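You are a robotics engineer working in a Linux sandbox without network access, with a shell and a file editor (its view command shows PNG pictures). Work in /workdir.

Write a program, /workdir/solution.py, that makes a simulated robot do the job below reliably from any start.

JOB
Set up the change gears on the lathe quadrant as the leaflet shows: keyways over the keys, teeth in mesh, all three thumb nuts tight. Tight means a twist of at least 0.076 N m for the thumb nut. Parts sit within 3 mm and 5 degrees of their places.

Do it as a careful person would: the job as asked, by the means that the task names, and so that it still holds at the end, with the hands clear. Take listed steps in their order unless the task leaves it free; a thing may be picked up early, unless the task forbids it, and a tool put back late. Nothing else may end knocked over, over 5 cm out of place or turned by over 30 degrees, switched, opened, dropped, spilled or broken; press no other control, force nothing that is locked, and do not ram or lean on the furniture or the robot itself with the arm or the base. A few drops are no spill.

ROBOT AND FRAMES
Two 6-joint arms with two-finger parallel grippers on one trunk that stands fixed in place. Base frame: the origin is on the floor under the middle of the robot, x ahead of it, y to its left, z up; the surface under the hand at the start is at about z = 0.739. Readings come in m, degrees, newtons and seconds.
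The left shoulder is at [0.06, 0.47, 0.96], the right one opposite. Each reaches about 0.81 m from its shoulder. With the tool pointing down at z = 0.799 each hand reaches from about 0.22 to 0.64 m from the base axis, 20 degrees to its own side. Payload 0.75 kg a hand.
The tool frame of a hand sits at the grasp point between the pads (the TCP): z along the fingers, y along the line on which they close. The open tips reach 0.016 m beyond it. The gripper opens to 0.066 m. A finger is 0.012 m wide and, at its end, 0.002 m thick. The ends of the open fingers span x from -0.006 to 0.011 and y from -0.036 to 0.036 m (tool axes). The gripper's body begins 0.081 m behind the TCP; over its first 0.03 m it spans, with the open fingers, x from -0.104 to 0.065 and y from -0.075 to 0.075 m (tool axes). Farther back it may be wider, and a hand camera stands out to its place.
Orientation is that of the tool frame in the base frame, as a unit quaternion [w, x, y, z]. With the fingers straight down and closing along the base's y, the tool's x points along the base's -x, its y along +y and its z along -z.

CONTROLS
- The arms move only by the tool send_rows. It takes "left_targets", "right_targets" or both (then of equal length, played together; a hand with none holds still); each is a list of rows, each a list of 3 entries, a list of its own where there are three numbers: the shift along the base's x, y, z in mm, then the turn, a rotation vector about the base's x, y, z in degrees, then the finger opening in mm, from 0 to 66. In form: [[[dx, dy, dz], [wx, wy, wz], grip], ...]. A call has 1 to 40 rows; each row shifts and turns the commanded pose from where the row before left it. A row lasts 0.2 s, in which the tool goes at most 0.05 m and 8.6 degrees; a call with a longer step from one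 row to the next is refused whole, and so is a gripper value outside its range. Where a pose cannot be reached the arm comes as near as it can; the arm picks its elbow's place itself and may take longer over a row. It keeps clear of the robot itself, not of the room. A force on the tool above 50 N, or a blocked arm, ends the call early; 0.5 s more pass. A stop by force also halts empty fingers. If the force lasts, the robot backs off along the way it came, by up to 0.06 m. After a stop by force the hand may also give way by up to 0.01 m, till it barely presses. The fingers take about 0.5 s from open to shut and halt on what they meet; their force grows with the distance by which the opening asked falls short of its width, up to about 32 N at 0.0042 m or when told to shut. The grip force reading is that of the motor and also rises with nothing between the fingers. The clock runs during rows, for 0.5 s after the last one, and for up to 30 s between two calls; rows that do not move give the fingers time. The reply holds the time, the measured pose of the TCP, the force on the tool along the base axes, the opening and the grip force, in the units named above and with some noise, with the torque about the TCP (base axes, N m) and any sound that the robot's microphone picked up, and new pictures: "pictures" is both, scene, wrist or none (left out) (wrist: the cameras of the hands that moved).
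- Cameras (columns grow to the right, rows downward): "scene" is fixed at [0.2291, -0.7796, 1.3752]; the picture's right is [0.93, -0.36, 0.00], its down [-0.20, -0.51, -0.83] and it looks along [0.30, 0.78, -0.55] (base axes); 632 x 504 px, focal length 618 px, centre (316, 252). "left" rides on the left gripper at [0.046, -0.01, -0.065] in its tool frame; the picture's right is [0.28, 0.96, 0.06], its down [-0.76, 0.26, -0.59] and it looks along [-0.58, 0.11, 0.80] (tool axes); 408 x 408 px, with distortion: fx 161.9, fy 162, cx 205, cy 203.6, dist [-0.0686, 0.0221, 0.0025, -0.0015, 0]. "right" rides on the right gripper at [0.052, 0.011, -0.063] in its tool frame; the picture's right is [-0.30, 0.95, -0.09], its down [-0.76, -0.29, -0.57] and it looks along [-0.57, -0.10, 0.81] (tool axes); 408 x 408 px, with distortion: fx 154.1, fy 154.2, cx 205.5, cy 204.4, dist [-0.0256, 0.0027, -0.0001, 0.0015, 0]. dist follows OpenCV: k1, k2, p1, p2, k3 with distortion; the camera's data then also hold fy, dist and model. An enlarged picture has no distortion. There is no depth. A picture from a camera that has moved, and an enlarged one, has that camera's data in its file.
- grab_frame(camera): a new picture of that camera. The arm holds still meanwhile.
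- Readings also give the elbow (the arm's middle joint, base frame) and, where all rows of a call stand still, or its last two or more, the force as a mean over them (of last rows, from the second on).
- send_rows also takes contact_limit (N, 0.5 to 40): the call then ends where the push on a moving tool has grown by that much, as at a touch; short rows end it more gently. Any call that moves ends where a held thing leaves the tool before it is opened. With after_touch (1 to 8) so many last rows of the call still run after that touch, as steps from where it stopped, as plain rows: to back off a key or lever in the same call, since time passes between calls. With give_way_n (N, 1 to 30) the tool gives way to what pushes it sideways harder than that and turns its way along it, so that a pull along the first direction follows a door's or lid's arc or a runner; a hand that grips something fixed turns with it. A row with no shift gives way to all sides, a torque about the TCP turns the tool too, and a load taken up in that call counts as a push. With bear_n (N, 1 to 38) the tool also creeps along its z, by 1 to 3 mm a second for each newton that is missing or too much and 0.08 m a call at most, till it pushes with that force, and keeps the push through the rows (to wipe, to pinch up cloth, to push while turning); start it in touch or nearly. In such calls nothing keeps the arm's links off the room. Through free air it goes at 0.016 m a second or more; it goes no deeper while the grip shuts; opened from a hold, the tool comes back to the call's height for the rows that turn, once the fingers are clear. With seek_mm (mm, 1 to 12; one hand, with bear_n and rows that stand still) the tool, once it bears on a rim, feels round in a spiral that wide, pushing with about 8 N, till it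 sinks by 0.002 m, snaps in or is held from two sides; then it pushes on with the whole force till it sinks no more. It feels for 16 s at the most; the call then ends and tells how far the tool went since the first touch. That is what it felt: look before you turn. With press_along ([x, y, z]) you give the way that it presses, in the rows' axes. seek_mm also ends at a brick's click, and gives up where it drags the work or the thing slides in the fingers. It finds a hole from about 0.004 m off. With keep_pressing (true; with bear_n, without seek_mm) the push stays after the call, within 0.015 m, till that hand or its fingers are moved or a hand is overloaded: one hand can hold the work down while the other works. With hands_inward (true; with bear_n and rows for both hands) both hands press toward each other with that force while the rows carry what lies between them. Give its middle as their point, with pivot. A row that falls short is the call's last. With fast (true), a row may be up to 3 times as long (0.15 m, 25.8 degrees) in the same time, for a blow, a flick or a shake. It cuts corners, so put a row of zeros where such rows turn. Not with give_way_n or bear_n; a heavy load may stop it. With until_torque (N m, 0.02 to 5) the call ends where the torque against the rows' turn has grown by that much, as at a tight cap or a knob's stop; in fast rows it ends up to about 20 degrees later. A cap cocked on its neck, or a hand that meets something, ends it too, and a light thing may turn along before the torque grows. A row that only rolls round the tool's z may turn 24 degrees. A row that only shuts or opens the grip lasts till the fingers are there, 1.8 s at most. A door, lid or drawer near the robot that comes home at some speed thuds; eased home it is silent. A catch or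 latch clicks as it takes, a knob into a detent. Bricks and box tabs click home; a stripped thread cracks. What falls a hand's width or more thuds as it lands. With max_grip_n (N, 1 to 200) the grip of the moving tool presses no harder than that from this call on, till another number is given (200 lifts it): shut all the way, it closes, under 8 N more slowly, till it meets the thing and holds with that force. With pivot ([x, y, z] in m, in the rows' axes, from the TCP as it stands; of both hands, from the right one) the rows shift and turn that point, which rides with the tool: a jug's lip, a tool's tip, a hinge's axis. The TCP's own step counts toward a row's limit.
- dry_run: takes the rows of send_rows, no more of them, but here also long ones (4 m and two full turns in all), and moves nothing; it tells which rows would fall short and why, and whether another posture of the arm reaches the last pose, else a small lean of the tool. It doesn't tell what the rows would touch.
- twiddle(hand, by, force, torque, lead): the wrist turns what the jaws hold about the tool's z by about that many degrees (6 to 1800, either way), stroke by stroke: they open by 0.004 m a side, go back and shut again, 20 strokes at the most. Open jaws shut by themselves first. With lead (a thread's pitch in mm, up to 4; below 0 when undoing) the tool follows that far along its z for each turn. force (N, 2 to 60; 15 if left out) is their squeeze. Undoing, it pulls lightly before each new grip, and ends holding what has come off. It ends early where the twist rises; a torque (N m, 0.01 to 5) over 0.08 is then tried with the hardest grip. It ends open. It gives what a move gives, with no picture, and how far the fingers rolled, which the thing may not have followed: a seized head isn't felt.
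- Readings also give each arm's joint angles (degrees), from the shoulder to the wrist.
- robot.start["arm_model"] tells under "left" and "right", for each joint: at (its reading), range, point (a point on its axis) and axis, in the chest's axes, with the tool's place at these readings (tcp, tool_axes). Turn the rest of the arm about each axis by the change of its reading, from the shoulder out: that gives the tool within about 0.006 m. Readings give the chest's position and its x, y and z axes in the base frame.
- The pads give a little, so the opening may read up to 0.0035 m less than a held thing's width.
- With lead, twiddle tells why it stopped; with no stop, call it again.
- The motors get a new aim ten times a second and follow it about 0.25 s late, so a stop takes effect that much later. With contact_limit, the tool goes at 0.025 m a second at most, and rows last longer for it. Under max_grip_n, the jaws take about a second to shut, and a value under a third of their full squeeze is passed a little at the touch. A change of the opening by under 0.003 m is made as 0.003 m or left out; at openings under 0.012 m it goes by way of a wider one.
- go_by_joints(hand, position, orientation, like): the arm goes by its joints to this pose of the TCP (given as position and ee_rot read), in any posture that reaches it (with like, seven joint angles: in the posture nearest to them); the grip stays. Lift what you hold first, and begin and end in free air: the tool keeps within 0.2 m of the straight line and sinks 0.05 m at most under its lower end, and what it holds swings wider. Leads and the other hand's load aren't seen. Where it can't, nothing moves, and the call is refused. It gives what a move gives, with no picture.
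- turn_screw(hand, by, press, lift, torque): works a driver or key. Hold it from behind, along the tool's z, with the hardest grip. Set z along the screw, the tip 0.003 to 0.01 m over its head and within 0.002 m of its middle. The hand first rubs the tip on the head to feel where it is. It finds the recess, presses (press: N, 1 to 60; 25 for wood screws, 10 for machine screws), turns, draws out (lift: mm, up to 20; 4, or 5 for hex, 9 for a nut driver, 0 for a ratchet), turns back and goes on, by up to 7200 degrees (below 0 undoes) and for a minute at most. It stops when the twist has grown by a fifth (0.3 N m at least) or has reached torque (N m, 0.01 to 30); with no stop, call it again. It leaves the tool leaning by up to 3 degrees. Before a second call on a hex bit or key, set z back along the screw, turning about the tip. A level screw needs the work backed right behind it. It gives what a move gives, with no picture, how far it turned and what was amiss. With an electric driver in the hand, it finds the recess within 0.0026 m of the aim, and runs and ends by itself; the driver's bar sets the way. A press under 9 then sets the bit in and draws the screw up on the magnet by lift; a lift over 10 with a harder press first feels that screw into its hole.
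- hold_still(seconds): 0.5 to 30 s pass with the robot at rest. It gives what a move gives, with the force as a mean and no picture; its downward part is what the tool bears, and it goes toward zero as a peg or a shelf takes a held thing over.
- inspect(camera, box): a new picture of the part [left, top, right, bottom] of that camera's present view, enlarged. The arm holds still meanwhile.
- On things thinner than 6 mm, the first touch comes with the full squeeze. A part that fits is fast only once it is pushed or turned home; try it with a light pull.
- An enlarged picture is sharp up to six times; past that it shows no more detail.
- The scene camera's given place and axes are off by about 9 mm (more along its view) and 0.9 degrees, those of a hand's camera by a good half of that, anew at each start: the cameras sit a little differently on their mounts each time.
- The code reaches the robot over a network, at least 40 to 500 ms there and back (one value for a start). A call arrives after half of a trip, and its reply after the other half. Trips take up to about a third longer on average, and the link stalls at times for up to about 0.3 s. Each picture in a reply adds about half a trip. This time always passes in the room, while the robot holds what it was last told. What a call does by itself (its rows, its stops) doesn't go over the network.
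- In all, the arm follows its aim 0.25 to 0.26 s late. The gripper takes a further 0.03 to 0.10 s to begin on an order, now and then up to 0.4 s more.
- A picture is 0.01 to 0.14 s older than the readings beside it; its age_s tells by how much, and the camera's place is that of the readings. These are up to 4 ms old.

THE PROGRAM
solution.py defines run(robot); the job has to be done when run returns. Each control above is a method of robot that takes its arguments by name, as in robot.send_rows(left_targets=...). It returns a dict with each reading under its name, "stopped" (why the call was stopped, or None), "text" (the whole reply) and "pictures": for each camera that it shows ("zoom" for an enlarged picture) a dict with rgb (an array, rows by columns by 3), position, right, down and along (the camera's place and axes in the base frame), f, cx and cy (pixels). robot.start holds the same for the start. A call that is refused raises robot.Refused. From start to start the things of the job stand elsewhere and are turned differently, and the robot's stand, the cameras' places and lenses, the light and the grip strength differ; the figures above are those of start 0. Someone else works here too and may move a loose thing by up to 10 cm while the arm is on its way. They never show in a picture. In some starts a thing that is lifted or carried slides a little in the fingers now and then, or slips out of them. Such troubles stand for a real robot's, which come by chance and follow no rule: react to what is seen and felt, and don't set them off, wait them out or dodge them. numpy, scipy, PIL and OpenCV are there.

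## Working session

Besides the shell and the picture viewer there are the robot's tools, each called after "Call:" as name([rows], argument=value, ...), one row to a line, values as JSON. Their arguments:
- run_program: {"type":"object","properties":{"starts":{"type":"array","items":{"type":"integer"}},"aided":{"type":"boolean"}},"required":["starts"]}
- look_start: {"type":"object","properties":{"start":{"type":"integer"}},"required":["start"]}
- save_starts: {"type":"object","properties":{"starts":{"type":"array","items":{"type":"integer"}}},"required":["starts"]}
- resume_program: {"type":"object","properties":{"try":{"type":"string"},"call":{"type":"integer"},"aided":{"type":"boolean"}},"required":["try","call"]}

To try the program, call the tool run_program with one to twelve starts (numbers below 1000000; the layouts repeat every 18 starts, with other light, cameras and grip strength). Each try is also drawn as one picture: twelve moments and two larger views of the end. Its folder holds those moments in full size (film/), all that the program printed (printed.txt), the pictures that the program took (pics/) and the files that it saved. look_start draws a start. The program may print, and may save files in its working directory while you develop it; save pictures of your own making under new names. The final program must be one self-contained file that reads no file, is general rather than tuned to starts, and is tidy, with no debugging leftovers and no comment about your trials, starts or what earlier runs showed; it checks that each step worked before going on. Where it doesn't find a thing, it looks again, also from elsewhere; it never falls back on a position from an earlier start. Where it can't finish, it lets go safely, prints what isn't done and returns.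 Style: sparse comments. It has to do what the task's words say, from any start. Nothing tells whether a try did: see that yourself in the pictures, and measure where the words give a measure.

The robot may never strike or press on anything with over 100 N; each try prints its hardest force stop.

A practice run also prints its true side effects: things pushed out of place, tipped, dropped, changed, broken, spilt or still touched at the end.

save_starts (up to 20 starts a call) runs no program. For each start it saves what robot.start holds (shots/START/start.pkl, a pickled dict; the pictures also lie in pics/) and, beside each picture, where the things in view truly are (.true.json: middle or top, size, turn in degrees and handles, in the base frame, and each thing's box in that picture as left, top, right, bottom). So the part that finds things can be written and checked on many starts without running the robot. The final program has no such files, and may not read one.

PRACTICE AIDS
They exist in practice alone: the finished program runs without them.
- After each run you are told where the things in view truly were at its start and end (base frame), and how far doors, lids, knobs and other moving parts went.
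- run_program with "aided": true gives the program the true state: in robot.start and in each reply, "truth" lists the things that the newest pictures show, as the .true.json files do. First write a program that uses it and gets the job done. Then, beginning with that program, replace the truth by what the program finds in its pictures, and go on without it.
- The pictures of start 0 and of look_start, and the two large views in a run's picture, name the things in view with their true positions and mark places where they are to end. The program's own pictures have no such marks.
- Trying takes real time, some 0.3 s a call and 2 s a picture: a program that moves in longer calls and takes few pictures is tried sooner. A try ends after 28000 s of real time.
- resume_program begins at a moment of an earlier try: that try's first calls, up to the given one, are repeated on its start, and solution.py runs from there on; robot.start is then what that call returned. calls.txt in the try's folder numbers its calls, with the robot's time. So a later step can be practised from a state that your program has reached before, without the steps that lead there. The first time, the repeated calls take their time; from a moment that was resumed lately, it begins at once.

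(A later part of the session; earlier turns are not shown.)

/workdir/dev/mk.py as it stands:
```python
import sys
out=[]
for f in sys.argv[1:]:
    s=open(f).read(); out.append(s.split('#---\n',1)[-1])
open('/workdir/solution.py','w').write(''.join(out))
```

```bash
cd /workdir && ls && wc -l src/* && cat b.sh f.sh
```

```text
__pycache__
b.sh
dev
f.sh
pics
r.sh
runs
shots
solution.py
src
start0
tmp
   82 src/a_geom.py
  175 src/b_vision.py
  179 src/c_shapes.py
  140 src/d_belief.py
  242 src/e_arm.py
  363 src/f_bench.py
  384 src/g_hands.py
  290 src/h_job.py
   13 src/i_run.py
 1868 total
cd /workdir; python3 dev/mk.py src/[a-h]_*.py dev/rec.py $1 && python3 -m py_compile solution.py
cd /workdir; python3 dev/mk.py src/[a-i]_*.py && sed -i '/^ *trace(/d' solution.py && python3 -m py_compile solution.py && grep -c . solution.py && ! grep -n 'trace\|tshow\|RB\b' solution.py
```

```bash
cd /workdir && cat src/f_bench.py
```

```text
from e_arm import *
#---


# ---------------------------------------------------------------- finding the things on the table

TABLE, BOARD, PEG = 739, 12, 20
STAND = (165, 845)  # front and top of the robot's stand
REACH = 735
MATCH = 0.33
KIT = [BUSH] * 3 + GEARS + [SPACER] * 2 + [NUT] * 3
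PATCHES = list(itertools.product((260, 440, 620), (-440, -220, 0, 220, 440)))
CELL = 4
CELLS = np.stack(np.meshgrid(np.arange(160, 760, CELL), np.arange(-640, 640, CELL), indexing="ij"), -1)


class Part(Frame):
    """`place` is "table", "hand", "stud" or, as long as it is not known, None."""
    blur = 0.005

    def __init__(self, belief, kind):
        super().__init__(belief)
        self.kind, self.points, self.place, self.key_known = kind, kind.points, None, False

    def outline(self, eye):
        return self.kind.outline(eye) if self.key_known or self.kind.teeth else self.kind.body(eye)

    @property
    def middle(self):
        return apply(self.pose, self.kind.height / 2 * Z)


class Quadrant(Frame):
    """The plate with all that has been fitted to it."""
    points = np.vstack([FOOTPRINT, FOOTPRINT + 22 * Z, STUD_RINGS[:, :3]])

    def __init__(self, belief):
        super().__init__(belief, pose(TABLE * Z))
        self.fitted, self.found = [(BOSS, BOSS_AT)], False

    def seat(self, stud, z, turn=0.0):
        return self.pose @ pose(np.r_[STUDS[stud], z] * self.belief.scale) @ spin(turn)

    @property
    def solids(self):
        return np.vstack([STUD_SOLIDS] + [kind.solids + [x, y, 0, 0, z, z] for kind, (x, y, z) in self.fitted])

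    def outline(self, eye):
        edges = [plate_outline(eye)] + [moved(pose(p), kind.body(eye - p)) for kind, p in self.fitted]
        return unhidden(np.vstack(edges), eye, self.solids)


def scan(camera, view, centre, radius, kind, tilt):
    """Likely poses of such a part in a square of the table, with their scores."""
    C, scale, found = camera.pose, camera.belief.scale, []
    n = int(22 * radius / norm(C[:3, 3] - centre)) + 1
    for cell in itertools.product((2 * np.arange(n) + 1 - n) * radius / n, repeat=2):
        P = apply(inv(C), centre + [*cell, 0])
        uv, pixels = view.uv(P), 1.45 * radius / n * view.f / max(P[2], 1)
        if P[2] < 50 or (uv < -pixels).any() or (uv > view.size + pixels).any():
            continue
        step = max(2, round((2.4 if kind.teeth else 1) * view.f / norm(C[:3, 3] - centre)))
        reach = int(pixels / step) + 1
        for stance in kind.stances(tilt):
            p = centre + [*cell, 0] + stance[:3, 3] * scale
            T = pose(apply(inv(C), p) / scale, inv(C) @ stance)
            edges = kind.sketch(inv(T)[:3, 3])
            _, score, _, at = cv2.minMaxLoc(slide(view, T, edges[::1 + len(edges) // 160], reach, step))
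            ray = C[:3, :3] @ view.rays(view.uv(T[:3, 3]) + (np.array(at) - reach) * step)
            found.append((score, pose(C[:3, 3] + ray * (p[2] - C[2, 3]) / ray[2], stance)))
    return sorted(found, key=lambda f: -f[0])


def sight_point(eye, p, z):
    """Where the line of sight through `p` is at that height."""
    return eye + (p - eye) * (z - eye[2]) / (p[2] - eye[2])


def distinct(points, distance):
    kept = []
    for p in points:
        if all(norm(p - other) > distance for other in kept):
            kept.append(p)
    return kept


def likeness(kind, fit):
    """Above MATCH where the fit shows such a part: a gear by its teeth, the rest by edges running every way."""
    view = fit.views[0]
    if kind.teeth:
        hits, shown = view.support(fit.T, kind.marks[len(kind.key):])
        return hits.sum() / max(shown.sum(), 40) * (angle(fit.T[:3, 2], -fit.T[:3, 3]) < 72)
    edges = kind.body(inv(fit.T)[:3, 3])
    hits, shown = view.support(fit.T, edges, max(0.25 * view.f / norm(fit.T[:3, 3]), 0.9))
    share = (view.project(fit.T, edges)[2] @ circle(1, 0)[:8, :2].T) ** 2
    return min(hits.sum() / max(shown.sum(), 0.4 * len(edges)), *(hits @ share + 2) / (shown @ share + 5.5))


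def knurled(fit):
    """How much of a nut's knurl the picture shows, which is most from the side."""
    view, ribs = fit.views[0], KNURL[KNURL[:, :2] @ unit(inv(fit.T)[:3, 3])[:2] > 6]
    reach = max(0.9 * view.f / norm(fit.T[:3, 3]), 2)
    return view.nearest_edges(*view.project(fit.T, ribs)[1:], reach)[1].sum() / 40 if len(ribs) else 0


def keyed(kind, fit, margin=0.0):
    """The fitted pose, turned to where the picture best shows the key, and how clearly it does."""
    scored = []
    for turn in wrap(np.arange(0, 360, 360 / (kind.teeth or 240))):
        T = fit.T @ spin(turn)
        edges = unhidden(kind.key, inv(T)[:3, 3], kind.solids)
        hits, shown = fit.views[0].support(T, edges) if len(edges) else (0, 0)
        scored.append((np.sum(hits - 0.3 * shown) + margin * (turn == 0) - 1e-4 * abs(turn), turn))
    best, turn = max(scored)
    rival = max(score for score, other in scored if abs(wrap(other - turn)) > 9)
    trace("keyed", kind.name, turn, best, rival)
    return fit.T @ spin(turn), best - rival


def rectangle_gap(P, x, y, turn, length):
    """Distance from the outline of a board, below zero inside it."""
    d = abs((P - [x, y]) @ spin(turn)[:2, :2]) - length * np.array([1, 0.785]) / 2
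    return norm(np.maximum(d, 0), axis=-1) + np.minimum(d.max(-1), 0)


def fit_board(wood):
    """The rectangle that takes in the most cells of wood (1) and the fewest of table (-1)."""
    centre = CELLS[cv2.minMaxLoc(cv2.blur(wood, (45, 45), borderType=cv2.BORDER_CONSTANT))[3][::-1]]
    near = norm(CELLS - centre, axis=2) < 250
    fits = [minimize(lambda board: wood[near] @ np.tanh(rectangle_gap(CELLS[near], *board) / 6), [*centre, turn, 270],
                     bounds=[(None, None)] * 3 + [(240, 295)], tol=1e-5) for turn in (0, 45, 90, 135)]
    return min(fits, key=lambda fit: fit.fun).x


class Bench:
    """The robot's picture of the table."""

    def __init__(self, robot):
        self.belief = Belief()
        self.arms = [Arm(robot, side, self.belief) for side in ("left", "right")]
        self.scene = Camera(robot, "scene", self.belief)
        self.quadrant = Quadrant(self.belief)
        self.parts = [Part(self.belief, kind) for kind in KIT]
        self.board_map, self.pegs = None, []

    @property
    def table(self):
        return self.quadrant.pose[2, 3] + FOOT

    @property
    def missing(self):
        return [part for part in self.parts if not part.place]

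    def rate(self, camera, kind, fit):
        """The likeness of a loose part, or 0 where a bare peg of a board fits the picture better."""
        score, top = likeness(kind, fit), apply(camera.to_base(fit.T), kind.height / 2 * Z) + kind.height / 2 * Z
        if kind.teeth or norm(top - self.quadrant.seat("B", UPPER)[:3, 3]) < 90:
            return score
        score += 0.15 * knurled(fit) if kind is NUT else 0
        T = camera.to_view(pose(sight_point(camera.pose[:3, 3], top, self.table + PEG) - (PEG - BOARD) * Z))
        rivals = (locate(fit.views, peg.body, T, spread(T, 2, 2, 1, 0.03 * norm(T[:3, 3])), 6, 2) for peg in PEGS)
        return 0 if score > MATCH and any(rival.merit > fit.merit + 0.06 for rival in rivals) else score

    def look(self, camera, thing, tries=12):
        """Measures the thing where it is expected. Gives the fit, or None if it is not there."""
        _, cov = self.belief.predict(camera, None, thing)
        margin = 3 + 3 * np.sqrt(min(cov[0, 0], cov[1, 1]))
        view = camera.snap(apply(thing.pose, thing.points * self.belief.scale), margin)
        if camera.arm and camera.arm.part:
            view.hide(view.uv(apply(camera.to_view(camera.arm.pose @ camera.arm.hold), camera.arm.part.points)))
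        guess, cov = self.belief.predict(camera, view.q, thing)
        fit = locate([view], thing.outline, guess, 1.5 * cov + spread(guess, 1, 0.5, 0.5), tries)
        score = fit.score * min(fit.seen / 0.2, 0.9) if thing is self.quadrant else self.rate(camera, thing.kind, fit)
        trace("look", camera, thing, fit, score, guess)
        if score < MATCH:
            return None
        self.belief.observe(camera, thing, fit)
        return fit

    def find_quadrant(self, camera, centre, radius):
        centre, found = np.r_[centre, TABLE], []
        view = camera.snap(around(centre, [radius + 30, radius + 30, 20]))
        for boss in distinct([T[:3, 3] for _, T in scan(camera, view, centre, radius, BOSS, 0)], 30)[:4]:
            for turn in range(0, 360, 4):
                T = camera.to_view(pose(boss) @ spin(turn) @ pose(-BOSS_AT * self.belief.scale))
                found.append((slide(view, T, self.quadrant.outline(inv(T)[:3, 3])[::3], 3, 4).max(), T))
        found.sort(key=lambda f: -f[0])
        fits = [locate([view], self.quadrant.outline, T, spread(T, 6, 2, 3, 0.05 * norm(T[:3, 3])), 40)
                for _, T in found[:4]]
        best = max(fits, key=lambda fit: fit.merit, default=None)
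        if not best or best.score < 0.35:
            return False
        T = camera.to_base(best.T)
        self.quadrant.put(pose(sight_point(camera.pose[:3, 3], T[:3, 3], TABLE), spin(heading(T[:3, 0]))), 20, 9, 5)
        self.belief.observe(camera, self.quadrant, best)
        self.quadrant.found = bool(self.look(camera, self.quadrant))
        return self.quadrant.found

    def snap_unknown(self, camera, points, margin=0.0):
        """A picture in which the things that are already known are ignored."""
        view, Q = camera.snap(points, margin), camera.to_view(self.quadrant.pose)
        known = [(part.kind, camera.to_view(part.pose)) for part in self.parts if part.place == "table"]
        known += [(PEGS[1], camera.to_view(T)) for T in self.pegs]
        for kind, T in known + [(kind, Q @ pose(p)) for kind, p in self.quadrant.fitted]:
            if T[2, 3] > 50:
                view.hide(view.uv(apply(T, kind.points * 0.9)))
        return view

    def identify(self, camera, spot, kinds):
        """The kind of the part at this spot, if any, with its tilt and fit."""
        view, results = self.snap_unknown(camera, [spot + 8 * Z], 48), []
        for kind in kinds:
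            for tilt in (0, 20) if kind.teeth else (0, 30, 60, 90, 180)[:5 - (kind is SPACER)]:
                for _, T in scan(camera, view, spot, 12, kind, tilt)[:1 + (tilt == 90)]:
                    T = camera.to_view(T)
                    cov = spread(T, 1.5, 10 if tilt % 180 else 1, 4, 12)
                    fit = locate([view], kind.outline if kind.teeth else kind.body, T, cov, 20, 2)
                    score = self.rate(camera, kind, fit)
                    if score > MATCH + 0.07 * (kind not in GEARS):
                        results.append((score + (kind in GEARS) + 0.05 * (tilt == 0), kind, tilt, fit))
        trace("identify", camera, spot, *max(results, key=lambda r: r[0], default=(0,)))
        return max(results, key=lambda r: r[0], default=[None] * 4)[1:]

    def search(self, camera, patches, radius=110):
        """Looks in these squares of the table for the parts whose place is not known."""
        wanted, proposals, spots = [part.kind for part in self.missing], {}, []
        eye, level = camera.pose[:3, 3], self.table + BOARD
        for centre in (np.r_[patch, level] for patch in patches if wanted):
            view = self.snap_unknown(camera, around(centre, [radius + 25, radius + 25, 20]))
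            for kind in dict.fromkeys(wanted):
                for tilt in (0, 80) if kind in (BUSH, NUT) else (0,):
                    proposals.setdefault((kind, tilt), []).extend(scan(camera, view, centre, radius, kind, tilt))
        for (kind, tilt), found in proposals.items():
            found = sorted((f for f in found if f[0] > 0.07 and self.within_reach(f[1][:3, 3])), key=lambda f: -f[0])
            places = distinct([np.r_[apply(T, kind.height / 2 * Z)[:2], level] for _, T in found[:150]], 20)
            spots += [(i + tilt / 25, p) for i, p in enumerate(places[:len(wanted) + 5])]
        for spot in distinct([p for _, p in sorted(spots, key=lambda s: s[0])], 10):
            missing = {part.kind: part for part in self.missing}
            if not missing or self.taken(eye, spot + 8 * Z):
                continue
            kind, tilt, fit = self.identify(camera, spot, GEARS + [kind for kind in missing if not kind.teeth])
            if kind in missing and not self.taken(eye, apply(camera.to_base(fit.T), kind.height / 2 * Z)):
                T, part = camera.to_base(fit.T), missing[kind]
                rest = self.table + kind.stances(tilt)[0][2, 3] + (BOARD / 2 if kind in (BUSH, NUT) else PEG)
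                part.put(pose(sight_point(eye, T[:3, 3], rest), T), 20, 8, 5, 5)
                self.belief.observe(camera, part, fit)
                part.place, part.key_known = "table", False

    def search_quadrant(self, camera, part):
        """Looks for a part that has fallen on the quadrant, where it may lie at any height and tilt."""
        kind, found, best = part.kind, [], (MATCH + 0.07, None)

        def snap(points, margin):
            view, Q = camera.snap(points, margin), camera.to_view(self.quadrant.pose)
            view.hide_edges(Q, self.quadrant.outline(inv(Q)[:3, 3]), 1)
            return view

        tilts = (0, 25, 50) if kind.teeth else (0, 30, 60) if kind is SPACER else range(0, 181, 30)
        for stud in STUDS:
            centre = self.quadrant.seat(stud, 0)[:3, 3]
            view = snap([centre + 30 * Z], 80)
            for rise, tilt in itertools.product((0, PLATE, UPPER, SHOULDER + 3), tilts):
                found += scan(camera, view, centre + rise * Z, 50, kind, tilt)[:3]
        for _ in range(12):
            if found:
                T = max(found, key=lambda f: f[0])[1]
                found = [f for f in found if norm(offset(f[1], T)[:3]) > 10 or angle(f[1][:3, 2], T[:3, 2]) > 35]
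                view, T = snap(apply(T, kind.points), 12), camera.to_view(T)
                fit = locate([view], kind.outline if kind.teeth else kind.body, T, spread(T, 2, 10, 4, 10), 80)
                trace("identify", camera, camera.to_base(T)[:3, 3], likeness(kind, fit), kind, fit.seen, fit)
                best = max(best, (likeness(kind, fit) * min(fit.seen / 0.7, 1), fit), key=lambda b: b[0])
        if best[1]:
            part.put(camera.to_base(best[1].T), 8, 8, 5, 5)
            self.belief.observe(camera, part, best[1])
            part.place, part.key_known = "table", False

    def within_reach(self, p):
        return p[0] > STAND[0] - 15 and any(norm((p - arm.chain.shoulder)[:2]) < REACH for arm in self.arms)

    def taken(self, eye, p):
        return any(norm(sight_point(eye, p, part.middle[2]) - part.middle) < 0.5 * part.kind.radius + 9
                   for part in self.parts if part.place == "table")

    def map_boards(self, view):
        """Maps the distance to the boards, which are told from the table by their warmer colour."""
        C = inv(self.scene.pose)
        table = np.median(view.sample(view.uv(apply(C @ self.quadrant.pose, FOOTPRINT * [1.15, 1.7, 1]))), axis=0)
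        uv = view.uv(apply(C, [np.insert(CELLS * 1.0, 2, self.table + z, 2) for z in (0, BOARD)]))
        wood = view.shows(uv).all(0) * np.sign(((view.sample(uv) - table) @ [0, 1, 0.5]).min(0) - 0.3)
        first = rectangle_gap(CELLS, *fit_board(wood))
        self.board_map = np.minimum(first, rectangle_gap(CELLS, *fit_board(np.where(first < 10, -1, wood)))) - 1

    def board_gap(self, P):
        i = np.clip((P[..., :2] - CELLS[0, 0]) / CELL, 0, np.array(CELLS.shape[:2]) - 1).round().astype(int)
        return self.board_map[i[..., 0], i[..., 1]]

    def obstacles(self, but=np.zeros(2), Q=None):
        """Upright cylinders (x, y, radius, top) round all things except those at `but`, with the quadrant at `Q`."""
        scale, Q = self.belief.scale, self.quadrant.pose if Q is None else Q
        plate = np.c_[RIM[::6, :2] * 0.8, np.tile([0, 14, 0, PLATE], (len(RIM[::6]), 1))]
        rows = [[*apply(Q, scale * np.r_[x, y, 0])[:2], r * scale, Q[2, 3] + top * scale]
                for x, y, _, r, _, top in np.vstack([self.quadrant.solids, plate])]
        rows += [[*part.middle[:2], part.kind.radius * scale, apply(part.pose, part.points * scale)[:, 2].max()]
                 for part in self.parts if part.place == "table"]
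        rows += [[*T[:2, 3], PEGS[1].radius, T[2, 3] + PEGS[1].height] for T in self.pegs]
        return np.array([row for row in rows if norm(row[:2] - but[:2]) > 4])

    def clearance(self, P, obstacles):
        """Room between these points and all else. A gap above a thing counts twice."""
        x, y, radius, top = obstacles.T[:, :, None]
        things = np.maximum(np.hypot(P[:, 0] - x, P[:, 1] - y) - radius, 2 * (P[:, 2] - top))
        height = P[:, 2] - self.table
        boards = np.maximum(self.board_gap(P) - 2, 2 * (height - BOARD))
        stand = np.maximum(P[:, 0] - STAND[0], P[:, 2] - STAND[1]) / 2
        return min(things.min(), boards.min(), stand.min(), 2 * height.min())

    def measure(self, camera, kind, T, shift, tilt, turn):
        """Pose of a part that is about at `T`, from one picture alone; None if it is not there."""
        view = camera.snap(apply(T, kind.points * self.belief.scale), 3 + 2 * shift)
        guess = camera.to_view(T)
        fit = locate([view], kind.outline, guess, spread(guess, shift, tilt, turn, 1.6 * shift), int(30 + 10 * tilt))
        trace("measure", camera, kind, fit, likeness(kind, fit), guess)
        return camera.to_base(keyed(kind, fit, 3)[0]) if likeness(kind, fit) > MATCH else None

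    def study(self, camera, part):
        """Measures a loose part closely. Tells whether it is clear which way its key points."""
        part.key_known = False
        leaning = angle(part.pose[:3, 2], Z) > 5
        part.loosen(2, 0.3 + 2 * leaning, 3, tilt=5 * leaning)
        fit = self.look(camera, part, 30)
        if not fit:
            part.place = None
            raise Setback(f"the {part.kind.name} is not where it was")
        if part.kind in (BUSH, NUT):
            T = fit.T @ pose(part.kind.height * Z, rot(180 * X))
            flipped = locate(fit.views, part.outline, T, spread(T, 2, 3, 3, 4), 40)
            trace("flip", fit.merit, flipped.merit)
            if flipped.merit > fit.merit:
                fit = flipped
                part.put(camera.to_base(fit.T), 3, 3, 5, 3)
                self.belief.observe(camera, part, fit)
        key, clarity = keyed(part.kind, fit)
        T = part.pose @ spin(heading((inv(part.pose) @ camera.to_base(key))[:3, 0]))
        part.loosen(0, 0, 1, level(T) if angle(T[:3, 2], Z) < 5 else T)
        part.key_known = True
        return part.kind is NUT or clarity > 3

    def see_fingers(self, arm):
        """Measures where the fingers are before the hand's camera. Tells whether they were seen well."""
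        for gap in (30, 66):
            arm.grip(gap, gap)
            edges = finger_outline(arm.opening)
            view = arm.camera.snap(apply(arm.pose, edges[:, :3]), 12)
            view.hidden[:] = 0
            guess, cov = self.belief.predict(arm.camera, view.q, arm)
            cov += spread(guess, 1, 0.3, 0.3)
            starts = [guess] + [pose(p, guess) for p in around(guess[:3, 3], 1.4 * np.sqrt(cov.diagonal()[:3]))]
            fit = max((locate([view], lambda eye: edges, T, cov, 20) for T in starts), key=lambda f: f.merit)
            trace("look", arm.camera, arm, fit, fit.score, guess)
            if fit.score < 0.62:
                return False
            self.belief.observe(arm.camera, arm, fit)
        return True
```

```bash
cd /workdir && cat src/g_hands.py
```

```text
from f_bench import *
#---


# ---------------------------------------------------------------- taking and moving things

CRUISE = 105  # height of the tool over the table on its way
HOVER = 6  # lift that keeps the quadrant from digging in as it is pushed
MOST_LEAD = np.array([20, 20, 18, 0, 0, 6])
LEANS = range(-35, 46, 5)


def grasp(kind, T, scale, turn, lean):
    """The tool's pose for taking the part at `T`, with the fingers leaning toward the heading `turn`."""
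    if angle(T[:3, 2], Z) < 12:
        z, depth = kind.grip_z * scale + 4.5 * abs(np.sin(np.radians(lean))), 0
    else:
        z, depth = kind.height / 2 * scale + 1.3, 4 * norm(T[:2, 2])
    pad = np.array([0 if kind is NUT and not depth and not lean else 2.5, 0, 16.2 - depth])
    return pose(apply(T, z * Z), rot(turn * Z) @ rot(-lean * Y) @ DOWN) @ pose(-pad)


def putting(arm, kind, seat, hold):
    """The tool's pose that has the held part on the seat. A nut may face any way."""
    T = seat @ inv(hold)
    turn = heading(seat[:3, 3] - arm.chain.shoulder) + 120 - heading(T[:3, 1])
    return seat @ spin(turn) @ inv(hold) if kind is NUT else T


def setting(hold):
    """How awkward it is to set down a part that is held like this, and the tool's lean for it."""
    upright = heading(-hold[[2, 0], 2])
    leans = wrap(upright + np.array([0, 90, -90]))
    return min(zip(abs(leans - leans.clip(-35, 40)) + [0, 50, 50], leans.clip(-35, 40)))


class Hands(Bench):
    """Both arms. As a rule one works while the other rests."""

    def __init__(self, robot):
        super().__init__(robot)
        self.resting, self.setbacks = set(), 0

    @property
    def working(self):
        return min(self.arms, key=lambda arm: arm in self.resting)

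    def nearest_arm(self, p):
        return min(self.arms, key=lambda arm: norm(p[:2] - arm.chain.shoulder[:2]))

    def rise(self, arm):
        lack = self.table + CRUISE - arm.pose[2, 3]
        if lack > 6:
            arm.line(raised(arm.pose, lack))
        arm.renew_command()

    def rest(self, arm):
        if arm not in self.resting:
            self.rise(arm)
            arm.swing(arm.aim(np.array([260, 420 * arm.sign, 960])))
            self.resting.add(arm)

    def travel(self, arm, T, alone=True):
        if alone:
            self.rest(self.arms[arm is self.arms[0]])
        self.resting.discard(arm)
        self.rise(arm)
        lack = self.table + CRUISE - T[2, 3]
        arm.swing(raised(T, max(lack, 0)))
        if lack > 3:
            arm.line(T)

    def clear_view(self):
        for arm in self.arms:
            self.rise(arm)
            arm.line(raised(arm.pose, max(990 - arm.pose[2, 3], 0)), 20)
            arm.swing(arm.aim(np.array([110, 190 * arm.sign, 1000])))
        self.resting.clear()

    def peer(self, p, distance, arm=None, sway=0):
        arm = arm or self.nearest_arm(p)
        self.travel(arm, arm.facing(p, distance, 0, 3 * sway, sway))
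        if arm.gap < 66:
            arm.grip(66)
        return arm.camera

    def locate_quadrant(self):
        self.clear_view()
        if not any(self.find_quadrant(self.scene, (x, 0), 230) for x in (500, 330)) and not any(
                self.find_quadrant(self.peer(np.r_[p, TABLE], 260), p, 130)
                for p in itertools.product((520, 330), (-90, 90))):
            raise Failure("the quadrant cannot be found")

    def watch_quadrant(self, arm, shift=1.0, turn=0.7):
        self.quadrant.loosen(shift, 0.1, turn)
        if not self.look(arm.camera, self.quadrant, int(10 + 8 * turn)):
            self.quadrant.loosen(20, 0.1, 10)
            if not self.look(arm.camera, self.quadrant, 150):
                self.quadrant.found = False
                raise Setback("the quadrant is not where it was")

    def calibrate(self, arm, postures):
        """Looks at the quadrant in several postures, which tells where the hand truly is."""
        seen = 0
        for posture in postures:
            self.travel(arm, arm.facing(self.quadrant.seat("B", PLATE)[:3, 3], *posture))
            seen += bool(self.look(arm.camera, self.quadrant, 80))
        if seen <= len(postures) / 2:
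            self.quadrant.found = False
            raise Setback(f"the {arm.side} camera does not show the quadrant")

    def search_around(self):
        for part in self.missing:
            p = np.r_[part.middle[:2], self.table]
            if not part.place and part.middle[2] > TABLE / 2:
                self.search(self.peer(p, 190), around(p, 62)[::2, :2], 62)

    def search_on_quadrant(self):
        middle = self.quadrant.seat("B", UPPER)[:3, 3]
        for part, arm in itertools.product(self.missing, sorted(self.arms, key=lambda arm: arm in self.resting)):
            if not part.place and norm(part.middle - middle) < 200:
                camera = self.peer(middle, 130, arm)
                self.watch_quadrant(arm, 2.5, 2)
                self.search_quadrant(camera, part)

    def search_from_afar(self):
        self.clear_view()
        self.search(self.scene, PATCHES)

    def search_closely(self):
        kinds = [part.kind for part in self.missing]
        likely = [part.middle[:2] for part in self.parts if part.kind in kinds and part.middle[2] > TABLE / 2]
        for p in sorted(PATCHES, key=lambda p: min((norm(spot - p) for spot in likely), default=0)):
            if self.missing:
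                p = np.r_[p, self.table]
                self.search(self.peer(p, 190), around(p, 56)[::2, :2], 56)

    def locate_parts(self, *kinds):
        """Looks for lost parts where they were, then all over the table. After setbacks, begins elsewhere."""
        searches = [self.search_around, self.search_on_quadrant, self.search_from_afar, self.search_closely]
        for search in np.roll(searches, -(self.setbacks // 4)):
            if any(part.kind in kinds for part in self.missing):
                search()

    def strain(self, arm, T, opening, obstacles):
        """How ill a pose of the tool suits the arm and the room there is."""
        stretch = arm.chain.stretch(T)
        if stretch > 0.98:
            return np.inf
        roll = wrap(heading(T[:3, 1]) - 90 - heading(T[:3, 3] - arm.chain.shoulder))
        tight = max(5.5 - self.clearance(apply(T, hand_points(opening)), obstacles), 0)
        straight = max(28 - arm.chain.bend(T), 0)
        return (roll / 75) ** 2 + 300 * max(stretch - 0.92, 0.48 - stretch, 0) + 2 * tight ** 2 + straight ** 2 / 8

    def ranked(self, options):
        """The options by their cost, shuffled more with each setback in a row so that a try is not just repeated."""
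        luck = np.random.default_rng(self.setbacks)
        return sorted(options, key=lambda option: option[0] + 4 * self.setbacks * luck.random())

    def opening_for(self, kind):
        return min(kind.width * self.belief.scale + 10, 66)

    def suits(self, arm, kind, T, obstacles):
        """How ill the tool's pose suits putting a part on its stud."""
        lean = angle(T[:3, 2], -Z)
        return np.inf if lean > 8 else lean + self.strain(arm, T, kind.width * self.belief.scale + 6, obstacles)

    def plan_grasp(self, arm, part, seat=None):
        """The best grasp, as the tool's pose in the part's frame; if it can be, one that also suits the seat."""
        T, options, here = part.pose, [], self.obstacles(part.middle)
        there = None if seat is None else self.obstacles(seat[:3, 3])
        tipped = 12 <= angle(T[:3, 2], Z) <= 168
        for turn in heading(T[:3, 2]) + np.array([0, 180]) if tipped else range(0, 360, 10):
            if part.kind is BUSH and not tipped and abs(wrap(turn - heading(T[:3, 0]), 180)) > 35:
                continue
            for lean in LEANS:
                G = grasp(part.kind, T, self.belief.scale, turn, lean)
                cost = 0.3 * abs(lean) + self.strain(arm, G, self.opening_for(part.kind), here)
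                options.append((cost + 30 + setting(inv(G) @ T)[0], [G]))
                if seat is not None and cost < np.inf and not tipped:
                    end = putting(arm, part.kind, seat, inv(G) @ T)
                    options.append((cost + self.suits(arm, part.kind, end, there), [G, end]))
        for cost, poses in self.ranked(options):
            if cost < 400 and all(map(arm.reaches, poses)):
                trace("plan", part.kind.name, arm.side, cost, [(round(angle(G[:3, 2], -Z)), round(arm.chain.stretch(G), 2), round(arm.joints_for(G)[5])) for G in poses])
                return inv(T) @ poses[0]
        self.board_map[norm(CELLS - part.middle[:2], axis=2) < 60] += 5
        for other in self.parts:
            if other.place == "table" and norm(other.middle - part.middle) < 60:
                other.place = None
        raise Setback(f"the {part.kind.name} is out of reach")

    def lower(self, arm, at, z, end):
        """Lowers the tool through the poses `at(z)`, and gives the height that it got to."""
        while True:
            z = max(z - 3.5, end)
            arm.line(at(z), learn=0)
            lag = arm.pose[2, 3] - at(z)[2, 3]
            trace("lower", z, offset(arm.pose, at(z)).round(1))
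            if lag > 3.2 or z == end:
                return z + lag

    def close_in(self, arm, where, depth, look):
        """Brings the open fingers down round a thing, `depth` below its top."""
        look()
        arm.settle(raised(where(), depth + 4), 0.8)
        look()
        T = where()
        for dz in (1, -2):
            arm.line(raised(T, dz), 3, learn=0)
            if arm.pose[2, 3] < T[2, 3] + 4.5:
                break
        else:
            raise Setback("the fingers met something")
        arm.settle(T, 0.6, 4)
        trace("close_in", offset(arm.pose, T).round(1))

    def pick(self, part, seat=None):
        arm, kind, scale = self.nearest_arm(part.middle), part.kind, self.belief.scale
        for sway in np.roll((0, 15, -15, 28, -28), -(self.setbacks // 2))[:3]:
            if self.study(self.peer(part.middle, 85, arm, sway), part):
                break
        grip, depth = self.plan_grasp(arm, part, seat), kind.height - kind.grip_z
        if angle(part.pose[:3, 2], Z) >= 12:
            depth = kind.radius + 8
        self.travel(arm, raised(part.pose @ grip, depth + 25))
        arm.grip(self.opening_for(kind))

        def look():
            part.loosen(0.7, 0.2, 0.5)
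            if not self.look(arm.camera, part):
                part.place = None
                raise Setback(f"the {kind.name} has moved")

        self.close_in(arm, lambda: part.pose @ grip, depth, look)
        if not arm.clasp(kind.width * scale):
            part.place = None
            raise Setback(f"the fingers missed the {kind.name}")
        arm.part, arm.hold, part.place = part, inv(arm.pose) @ part.pose, "hand"
        trace("clasp", arm.opening, kind.width * scale)
        arm.line(raised(arm.pose, 15), 2.5, learn=0)
        self.rise(arm)
        self.watch_hold(arm)
        if kind in TIGHT_FITS and part.pose[2, 3] > self.table + PEG - 4 and self.board_gap(part.middle) < -30:
            self.pegs.append(raised(level(part.pose), BOARD - PEG))
        return arm

    def watch_hold(self, arm):
        """Measures the held part, which may have slid or swung between the fingertips."""
        tips = pose(FINGER_TIP.mean(0) * [1, 0, 0.8])
        for swing, *doubt in [(0, 1.5, 2, 3)] + [(a, 3, 7, 8) for a in (0, 20, -20, 40, -40)]:
            guess = arm.pose @ tips @ pose(R=rot(swing * Y)) @ inv(tips) @ arm.hold
            T = self.measure(arm.camera, arm.part.kind, guess, *doubt) if arm.opening > 6 else None
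            if T is not None:
                trace("hold", offset(inv(arm.pose) @ T, arm.hold).round(1))
                arm.hold = inv(arm.pose) @ T
                return
        raise Setback(f"the {arm.part.kind.name} is not seen between the fingers")

    def free_spot(self, arm, kind, way):
        cells = CELLS[::3, ::3].reshape(-1, 2)
        things = np.vstack([self.obstacles()[:, :3]] + [apply(T, FOOTPRINT) * [1, 1, 0] for T in way])
        room = np.minimum((norm(cells[:, None] - things[:, :2], axis=2) - things[:, 2]).min(1), self.board_gap(cells))
        reach = norm(cells - arm.chain.shoulder[:2], axis=1)
        lack = np.maximum([kind.radius + 55 - room, 240 - cells[:, 0], 300 - reach, reach - 540], 0).sum(0)
        return cells[(10 * lack + norm(cells - [320, 270 * arm.sign], axis=1)).argmin()]

    def set_aside(self, arm, way=()):
        """Sets the held part down on the table: upright if the grip allows, else facing so that the next grip does."""
        part, scale, options = arm.part, self.belief.scale, []
        spot, obstacles = self.free_spot(arm, part.kind, way), self.obstacles()
        for turn in range(0, 360, 20):
            T = spin(turn) @ pose(R=rot(-setting(arm.hold)[1] * Y) @ DOWN)
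            P = apply(T @ arm.hold, part.kind.points * scale)
            lowest = min(P[:, 2].min(), apply(T, hand_points(arm.opening))[:, 2].min() - 1.5)
            T[:3, 3] = np.r_[spot - P[:, :2].mean(0), self.table - lowest]
            top = (T @ arm.hold)[:2, 2]
            awry = abs(top @ unit(spot - arm.chain.shoulder[:2]) - 0.7 * norm(top))
            options.append((not arm.reaches(T), self.strain(arm, T, arm.opening + 6, obstacles) + 20 * awry, T))
        T = min(options, key=lambda o: o[:2])[2]
        self.travel(arm, raised(T, 12))
        arm.settle(raised(T, 6), 1.5, 3)
        self.lower(arm, lambda z: raised(T, z), 6, -2)
        self.let_go(arm, "table")
        self.rise(arm)

    def let_go(self, arm, place):
        part, T = arm.part, arm.pose @ arm.hold
        arm.release()
        if angle(T[:3, 2], Z) < 40:
            part.put(level(T), 3, 2, 5)
        else:
            part.put(T, 3, 2, 5, 10)
        arm.part, part.place = None, place

    def way_to(self, goals):
        """Poses of the quadrant up to one of the goals, as clear of the boards as can be."""
        start, options = self.quadrant.pose, []
        for (i, goal), bulge in itertools.product(enumerate(goals), range(-45, 46, 15)):
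            d = offset(goal, start) * [1, 1, 0, 0, 0, 1]
            way = [nudge(start, d * k + np.r_[bulge * np.sin(np.pi * k) * Y, 0, 0, 0])
                   for k in np.linspace(0, 1, int(norm(d[:3]) / 35) + 2)[1:]]
            gaps = np.array([self.board_gap(apply(T, FOOTPRINT * self.belief.scale)).min() for T in way])
            options.append((np.sum(np.maximum(25 - gaps, 0) ** 2) + 2 * abs(bulge) + 100 * i, way))
        return min(options, key=lambda o: o[0])[1]

    def clear_way(self, way):
        hulls = [ConvexHull(apply(T, FOOTPRINT * self.belief.scale)[:, :2]).equations for T in way]
        for part in self.parts:
            if part.place == "table" and min((hull @ np.r_[part.middle[:2], 1]).max() for hull in hulls) < (
                    part.kind.radius + 25) and self.board_gap(part.middle) > -part.kind.radius:
                self.set_aside(self.pick(part), way)

    def plan_hold(self, arm, way, kind, place):
        """The grip on the quadrant that serves for most of the way, and for how many of its poses."""
        scale, start, opening, options = self.belief.scale, self.quadrant.pose, self.opening_for(kind), []
        stages = [(Q, self.obstacles(apply(Q, place * scale), Q)) for Q in [start] + way]
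        for turn, lean, aside in itertools.product(range(-20, 121, 10), range(0, 51, 5),
                                                   (-21.3, 21.3) if kind is WALL else (0,)):
            G = grasp(kind, start @ pose(place * scale), scale, -arm.sign * turn, lean) @ pose(aside * scale * Y)
            grip = inv(start) @ G
            if aside * grip[0, 1] < -2:
                continue
            trespass = max((arm.sign * (start[1, 3] - apply(G, hand_points(opening))[:, 1])).max() + 10, 0)
            costs = [self.strain(arm, Q @ grip, opening, obstacles) for Q, obstacles in stages]
            lasts = next((i for i, cost in enumerate(costs[1:]) if cost > max(costs[0], 25)), len(way))
            cost = costs[0] + 12 * (len(way) - lasts) + 0.3 * lean + 0.15 * abs(turn - 80) + trespass ** 2 / 20
            options.append((cost, lasts, grip))
        for cost, lasts, grip in self.ranked(options):
            if cost < 500 and lasts and arm.reaches(start @ grip):
                trace("hold on", arm.side, cost, lasts, len(way), angle(grip[:3, 2], -Z), heading((start @ grip)[:3, 2]), arm.chain.stretch(start @ grip))
                return grip, lasts
        raise Failure("the quadrant is out of reach")

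    def span(self):
        a, b = (apply(arm.pose, FINGER_TIP.mean(0)) for arm in self.arms)
        return pose(a * [1, 1, 0], spin(heading(b - a)))

    def haul(self, grips, way):
        """Moves the gripped quadrant. The more it lags, the more the hands lead it and take of its weight."""
        start, lead = self.quadrant.pose, np.zeros(6)
        carried, lead[2] = inv(self.span()) @ start, HOVER if way[-1][0, 3] > start[0, 3] else HOVER / 3
        try:
            for goal in [start, *np.repeat(way, 2, 0), way[-1]]:
                follow({arm: arm.path(nudge(goal, lead) @ grip, 6) for arm, grip in grips.items()}, learn=0)
                lag = offset(goal, self.span() @ carried)
                trace("carry", lag[[0,1,5]].round(), lead[[0,1,2,5]].round(), *[(offset(arm.pose, goal @ grips[arm])[:3].round(), RB.last[arm.side + "_force"], arm.opening.round(1)) for arm in grips], [(t['foot_top_z'], t['tilt']) for t in RB.last.get('truth', []) if 'quad' in t['name']])
                if norm(lag) > 42 or any(arm.short for arm in grips):
                    break
                lag[2] = max(norm(lag[:2]) - 14, 0)
                lead = np.clip(lead + 0.3 * lag, -MOST_LEAD, MOST_LEAD)
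            follow({arm: arm.path(self.span() @ carried @ grip, 3) for arm, grip in grips.items()}, learn=0)
        finally:
            self.quadrant.loosen(4, 0, 3, self.span() @ carried)

    def carry_quadrant(self, way, handle, z):
        """Carries the quadrant with one hand on stud A or what is on it, and the other on the wall of the boss."""
        first, second = sorted(self.arms, key=lambda arm: arm.sign * self.quadrant.pose[1, 0])
        holds, grips = {first: (handle, np.r_[STUDS["A"], z]), second: (WALL, BOSS_AT)}, {}
        for arm, hold in holds.items():
            grips[arm], lasts = self.plan_hold(arm, way, *hold)
            way = way[:lasts]
        for arm, (kind, _) in holds.items():
            self.travel(arm, raised(self.quadrant.pose @ grips[arm], 50), alone=arm is first)
            arm.grip(self.opening_for(kind))
            self.close_in(arm, lambda: self.quadrant.pose @ grips[arm], 22 if arm is first else 9,
                          lambda: self.watch_quadrant(arm, 1.5, 1.5))
            if not arm.clasp(kind.width * self.belief.scale, 4):
                raise Setback(f"the fingers missed the {kind.name}")
            grips[arm] = inv(self.quadrant.pose) @ arm.pose
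        self.haul(grips, way)
        for action in (Arm.release, self.rise):
            for arm in grips:
                action(arm)
        self.watch_quadrant(first, 3, 2)

    def move_quadrant(self, goals, handle, z):
        for _ in range(4):
            if any(abs(offset(self.quadrant.pose, goal) / [10, 10, 99, 99, 99, 6]).max() < 1 for goal in goals):
                return
            way = self.way_to(goals)
            self.clear_way(way)
            self.carry_quadrant(way, handle, z)
        raise Setback("the quadrant does not come along")
```

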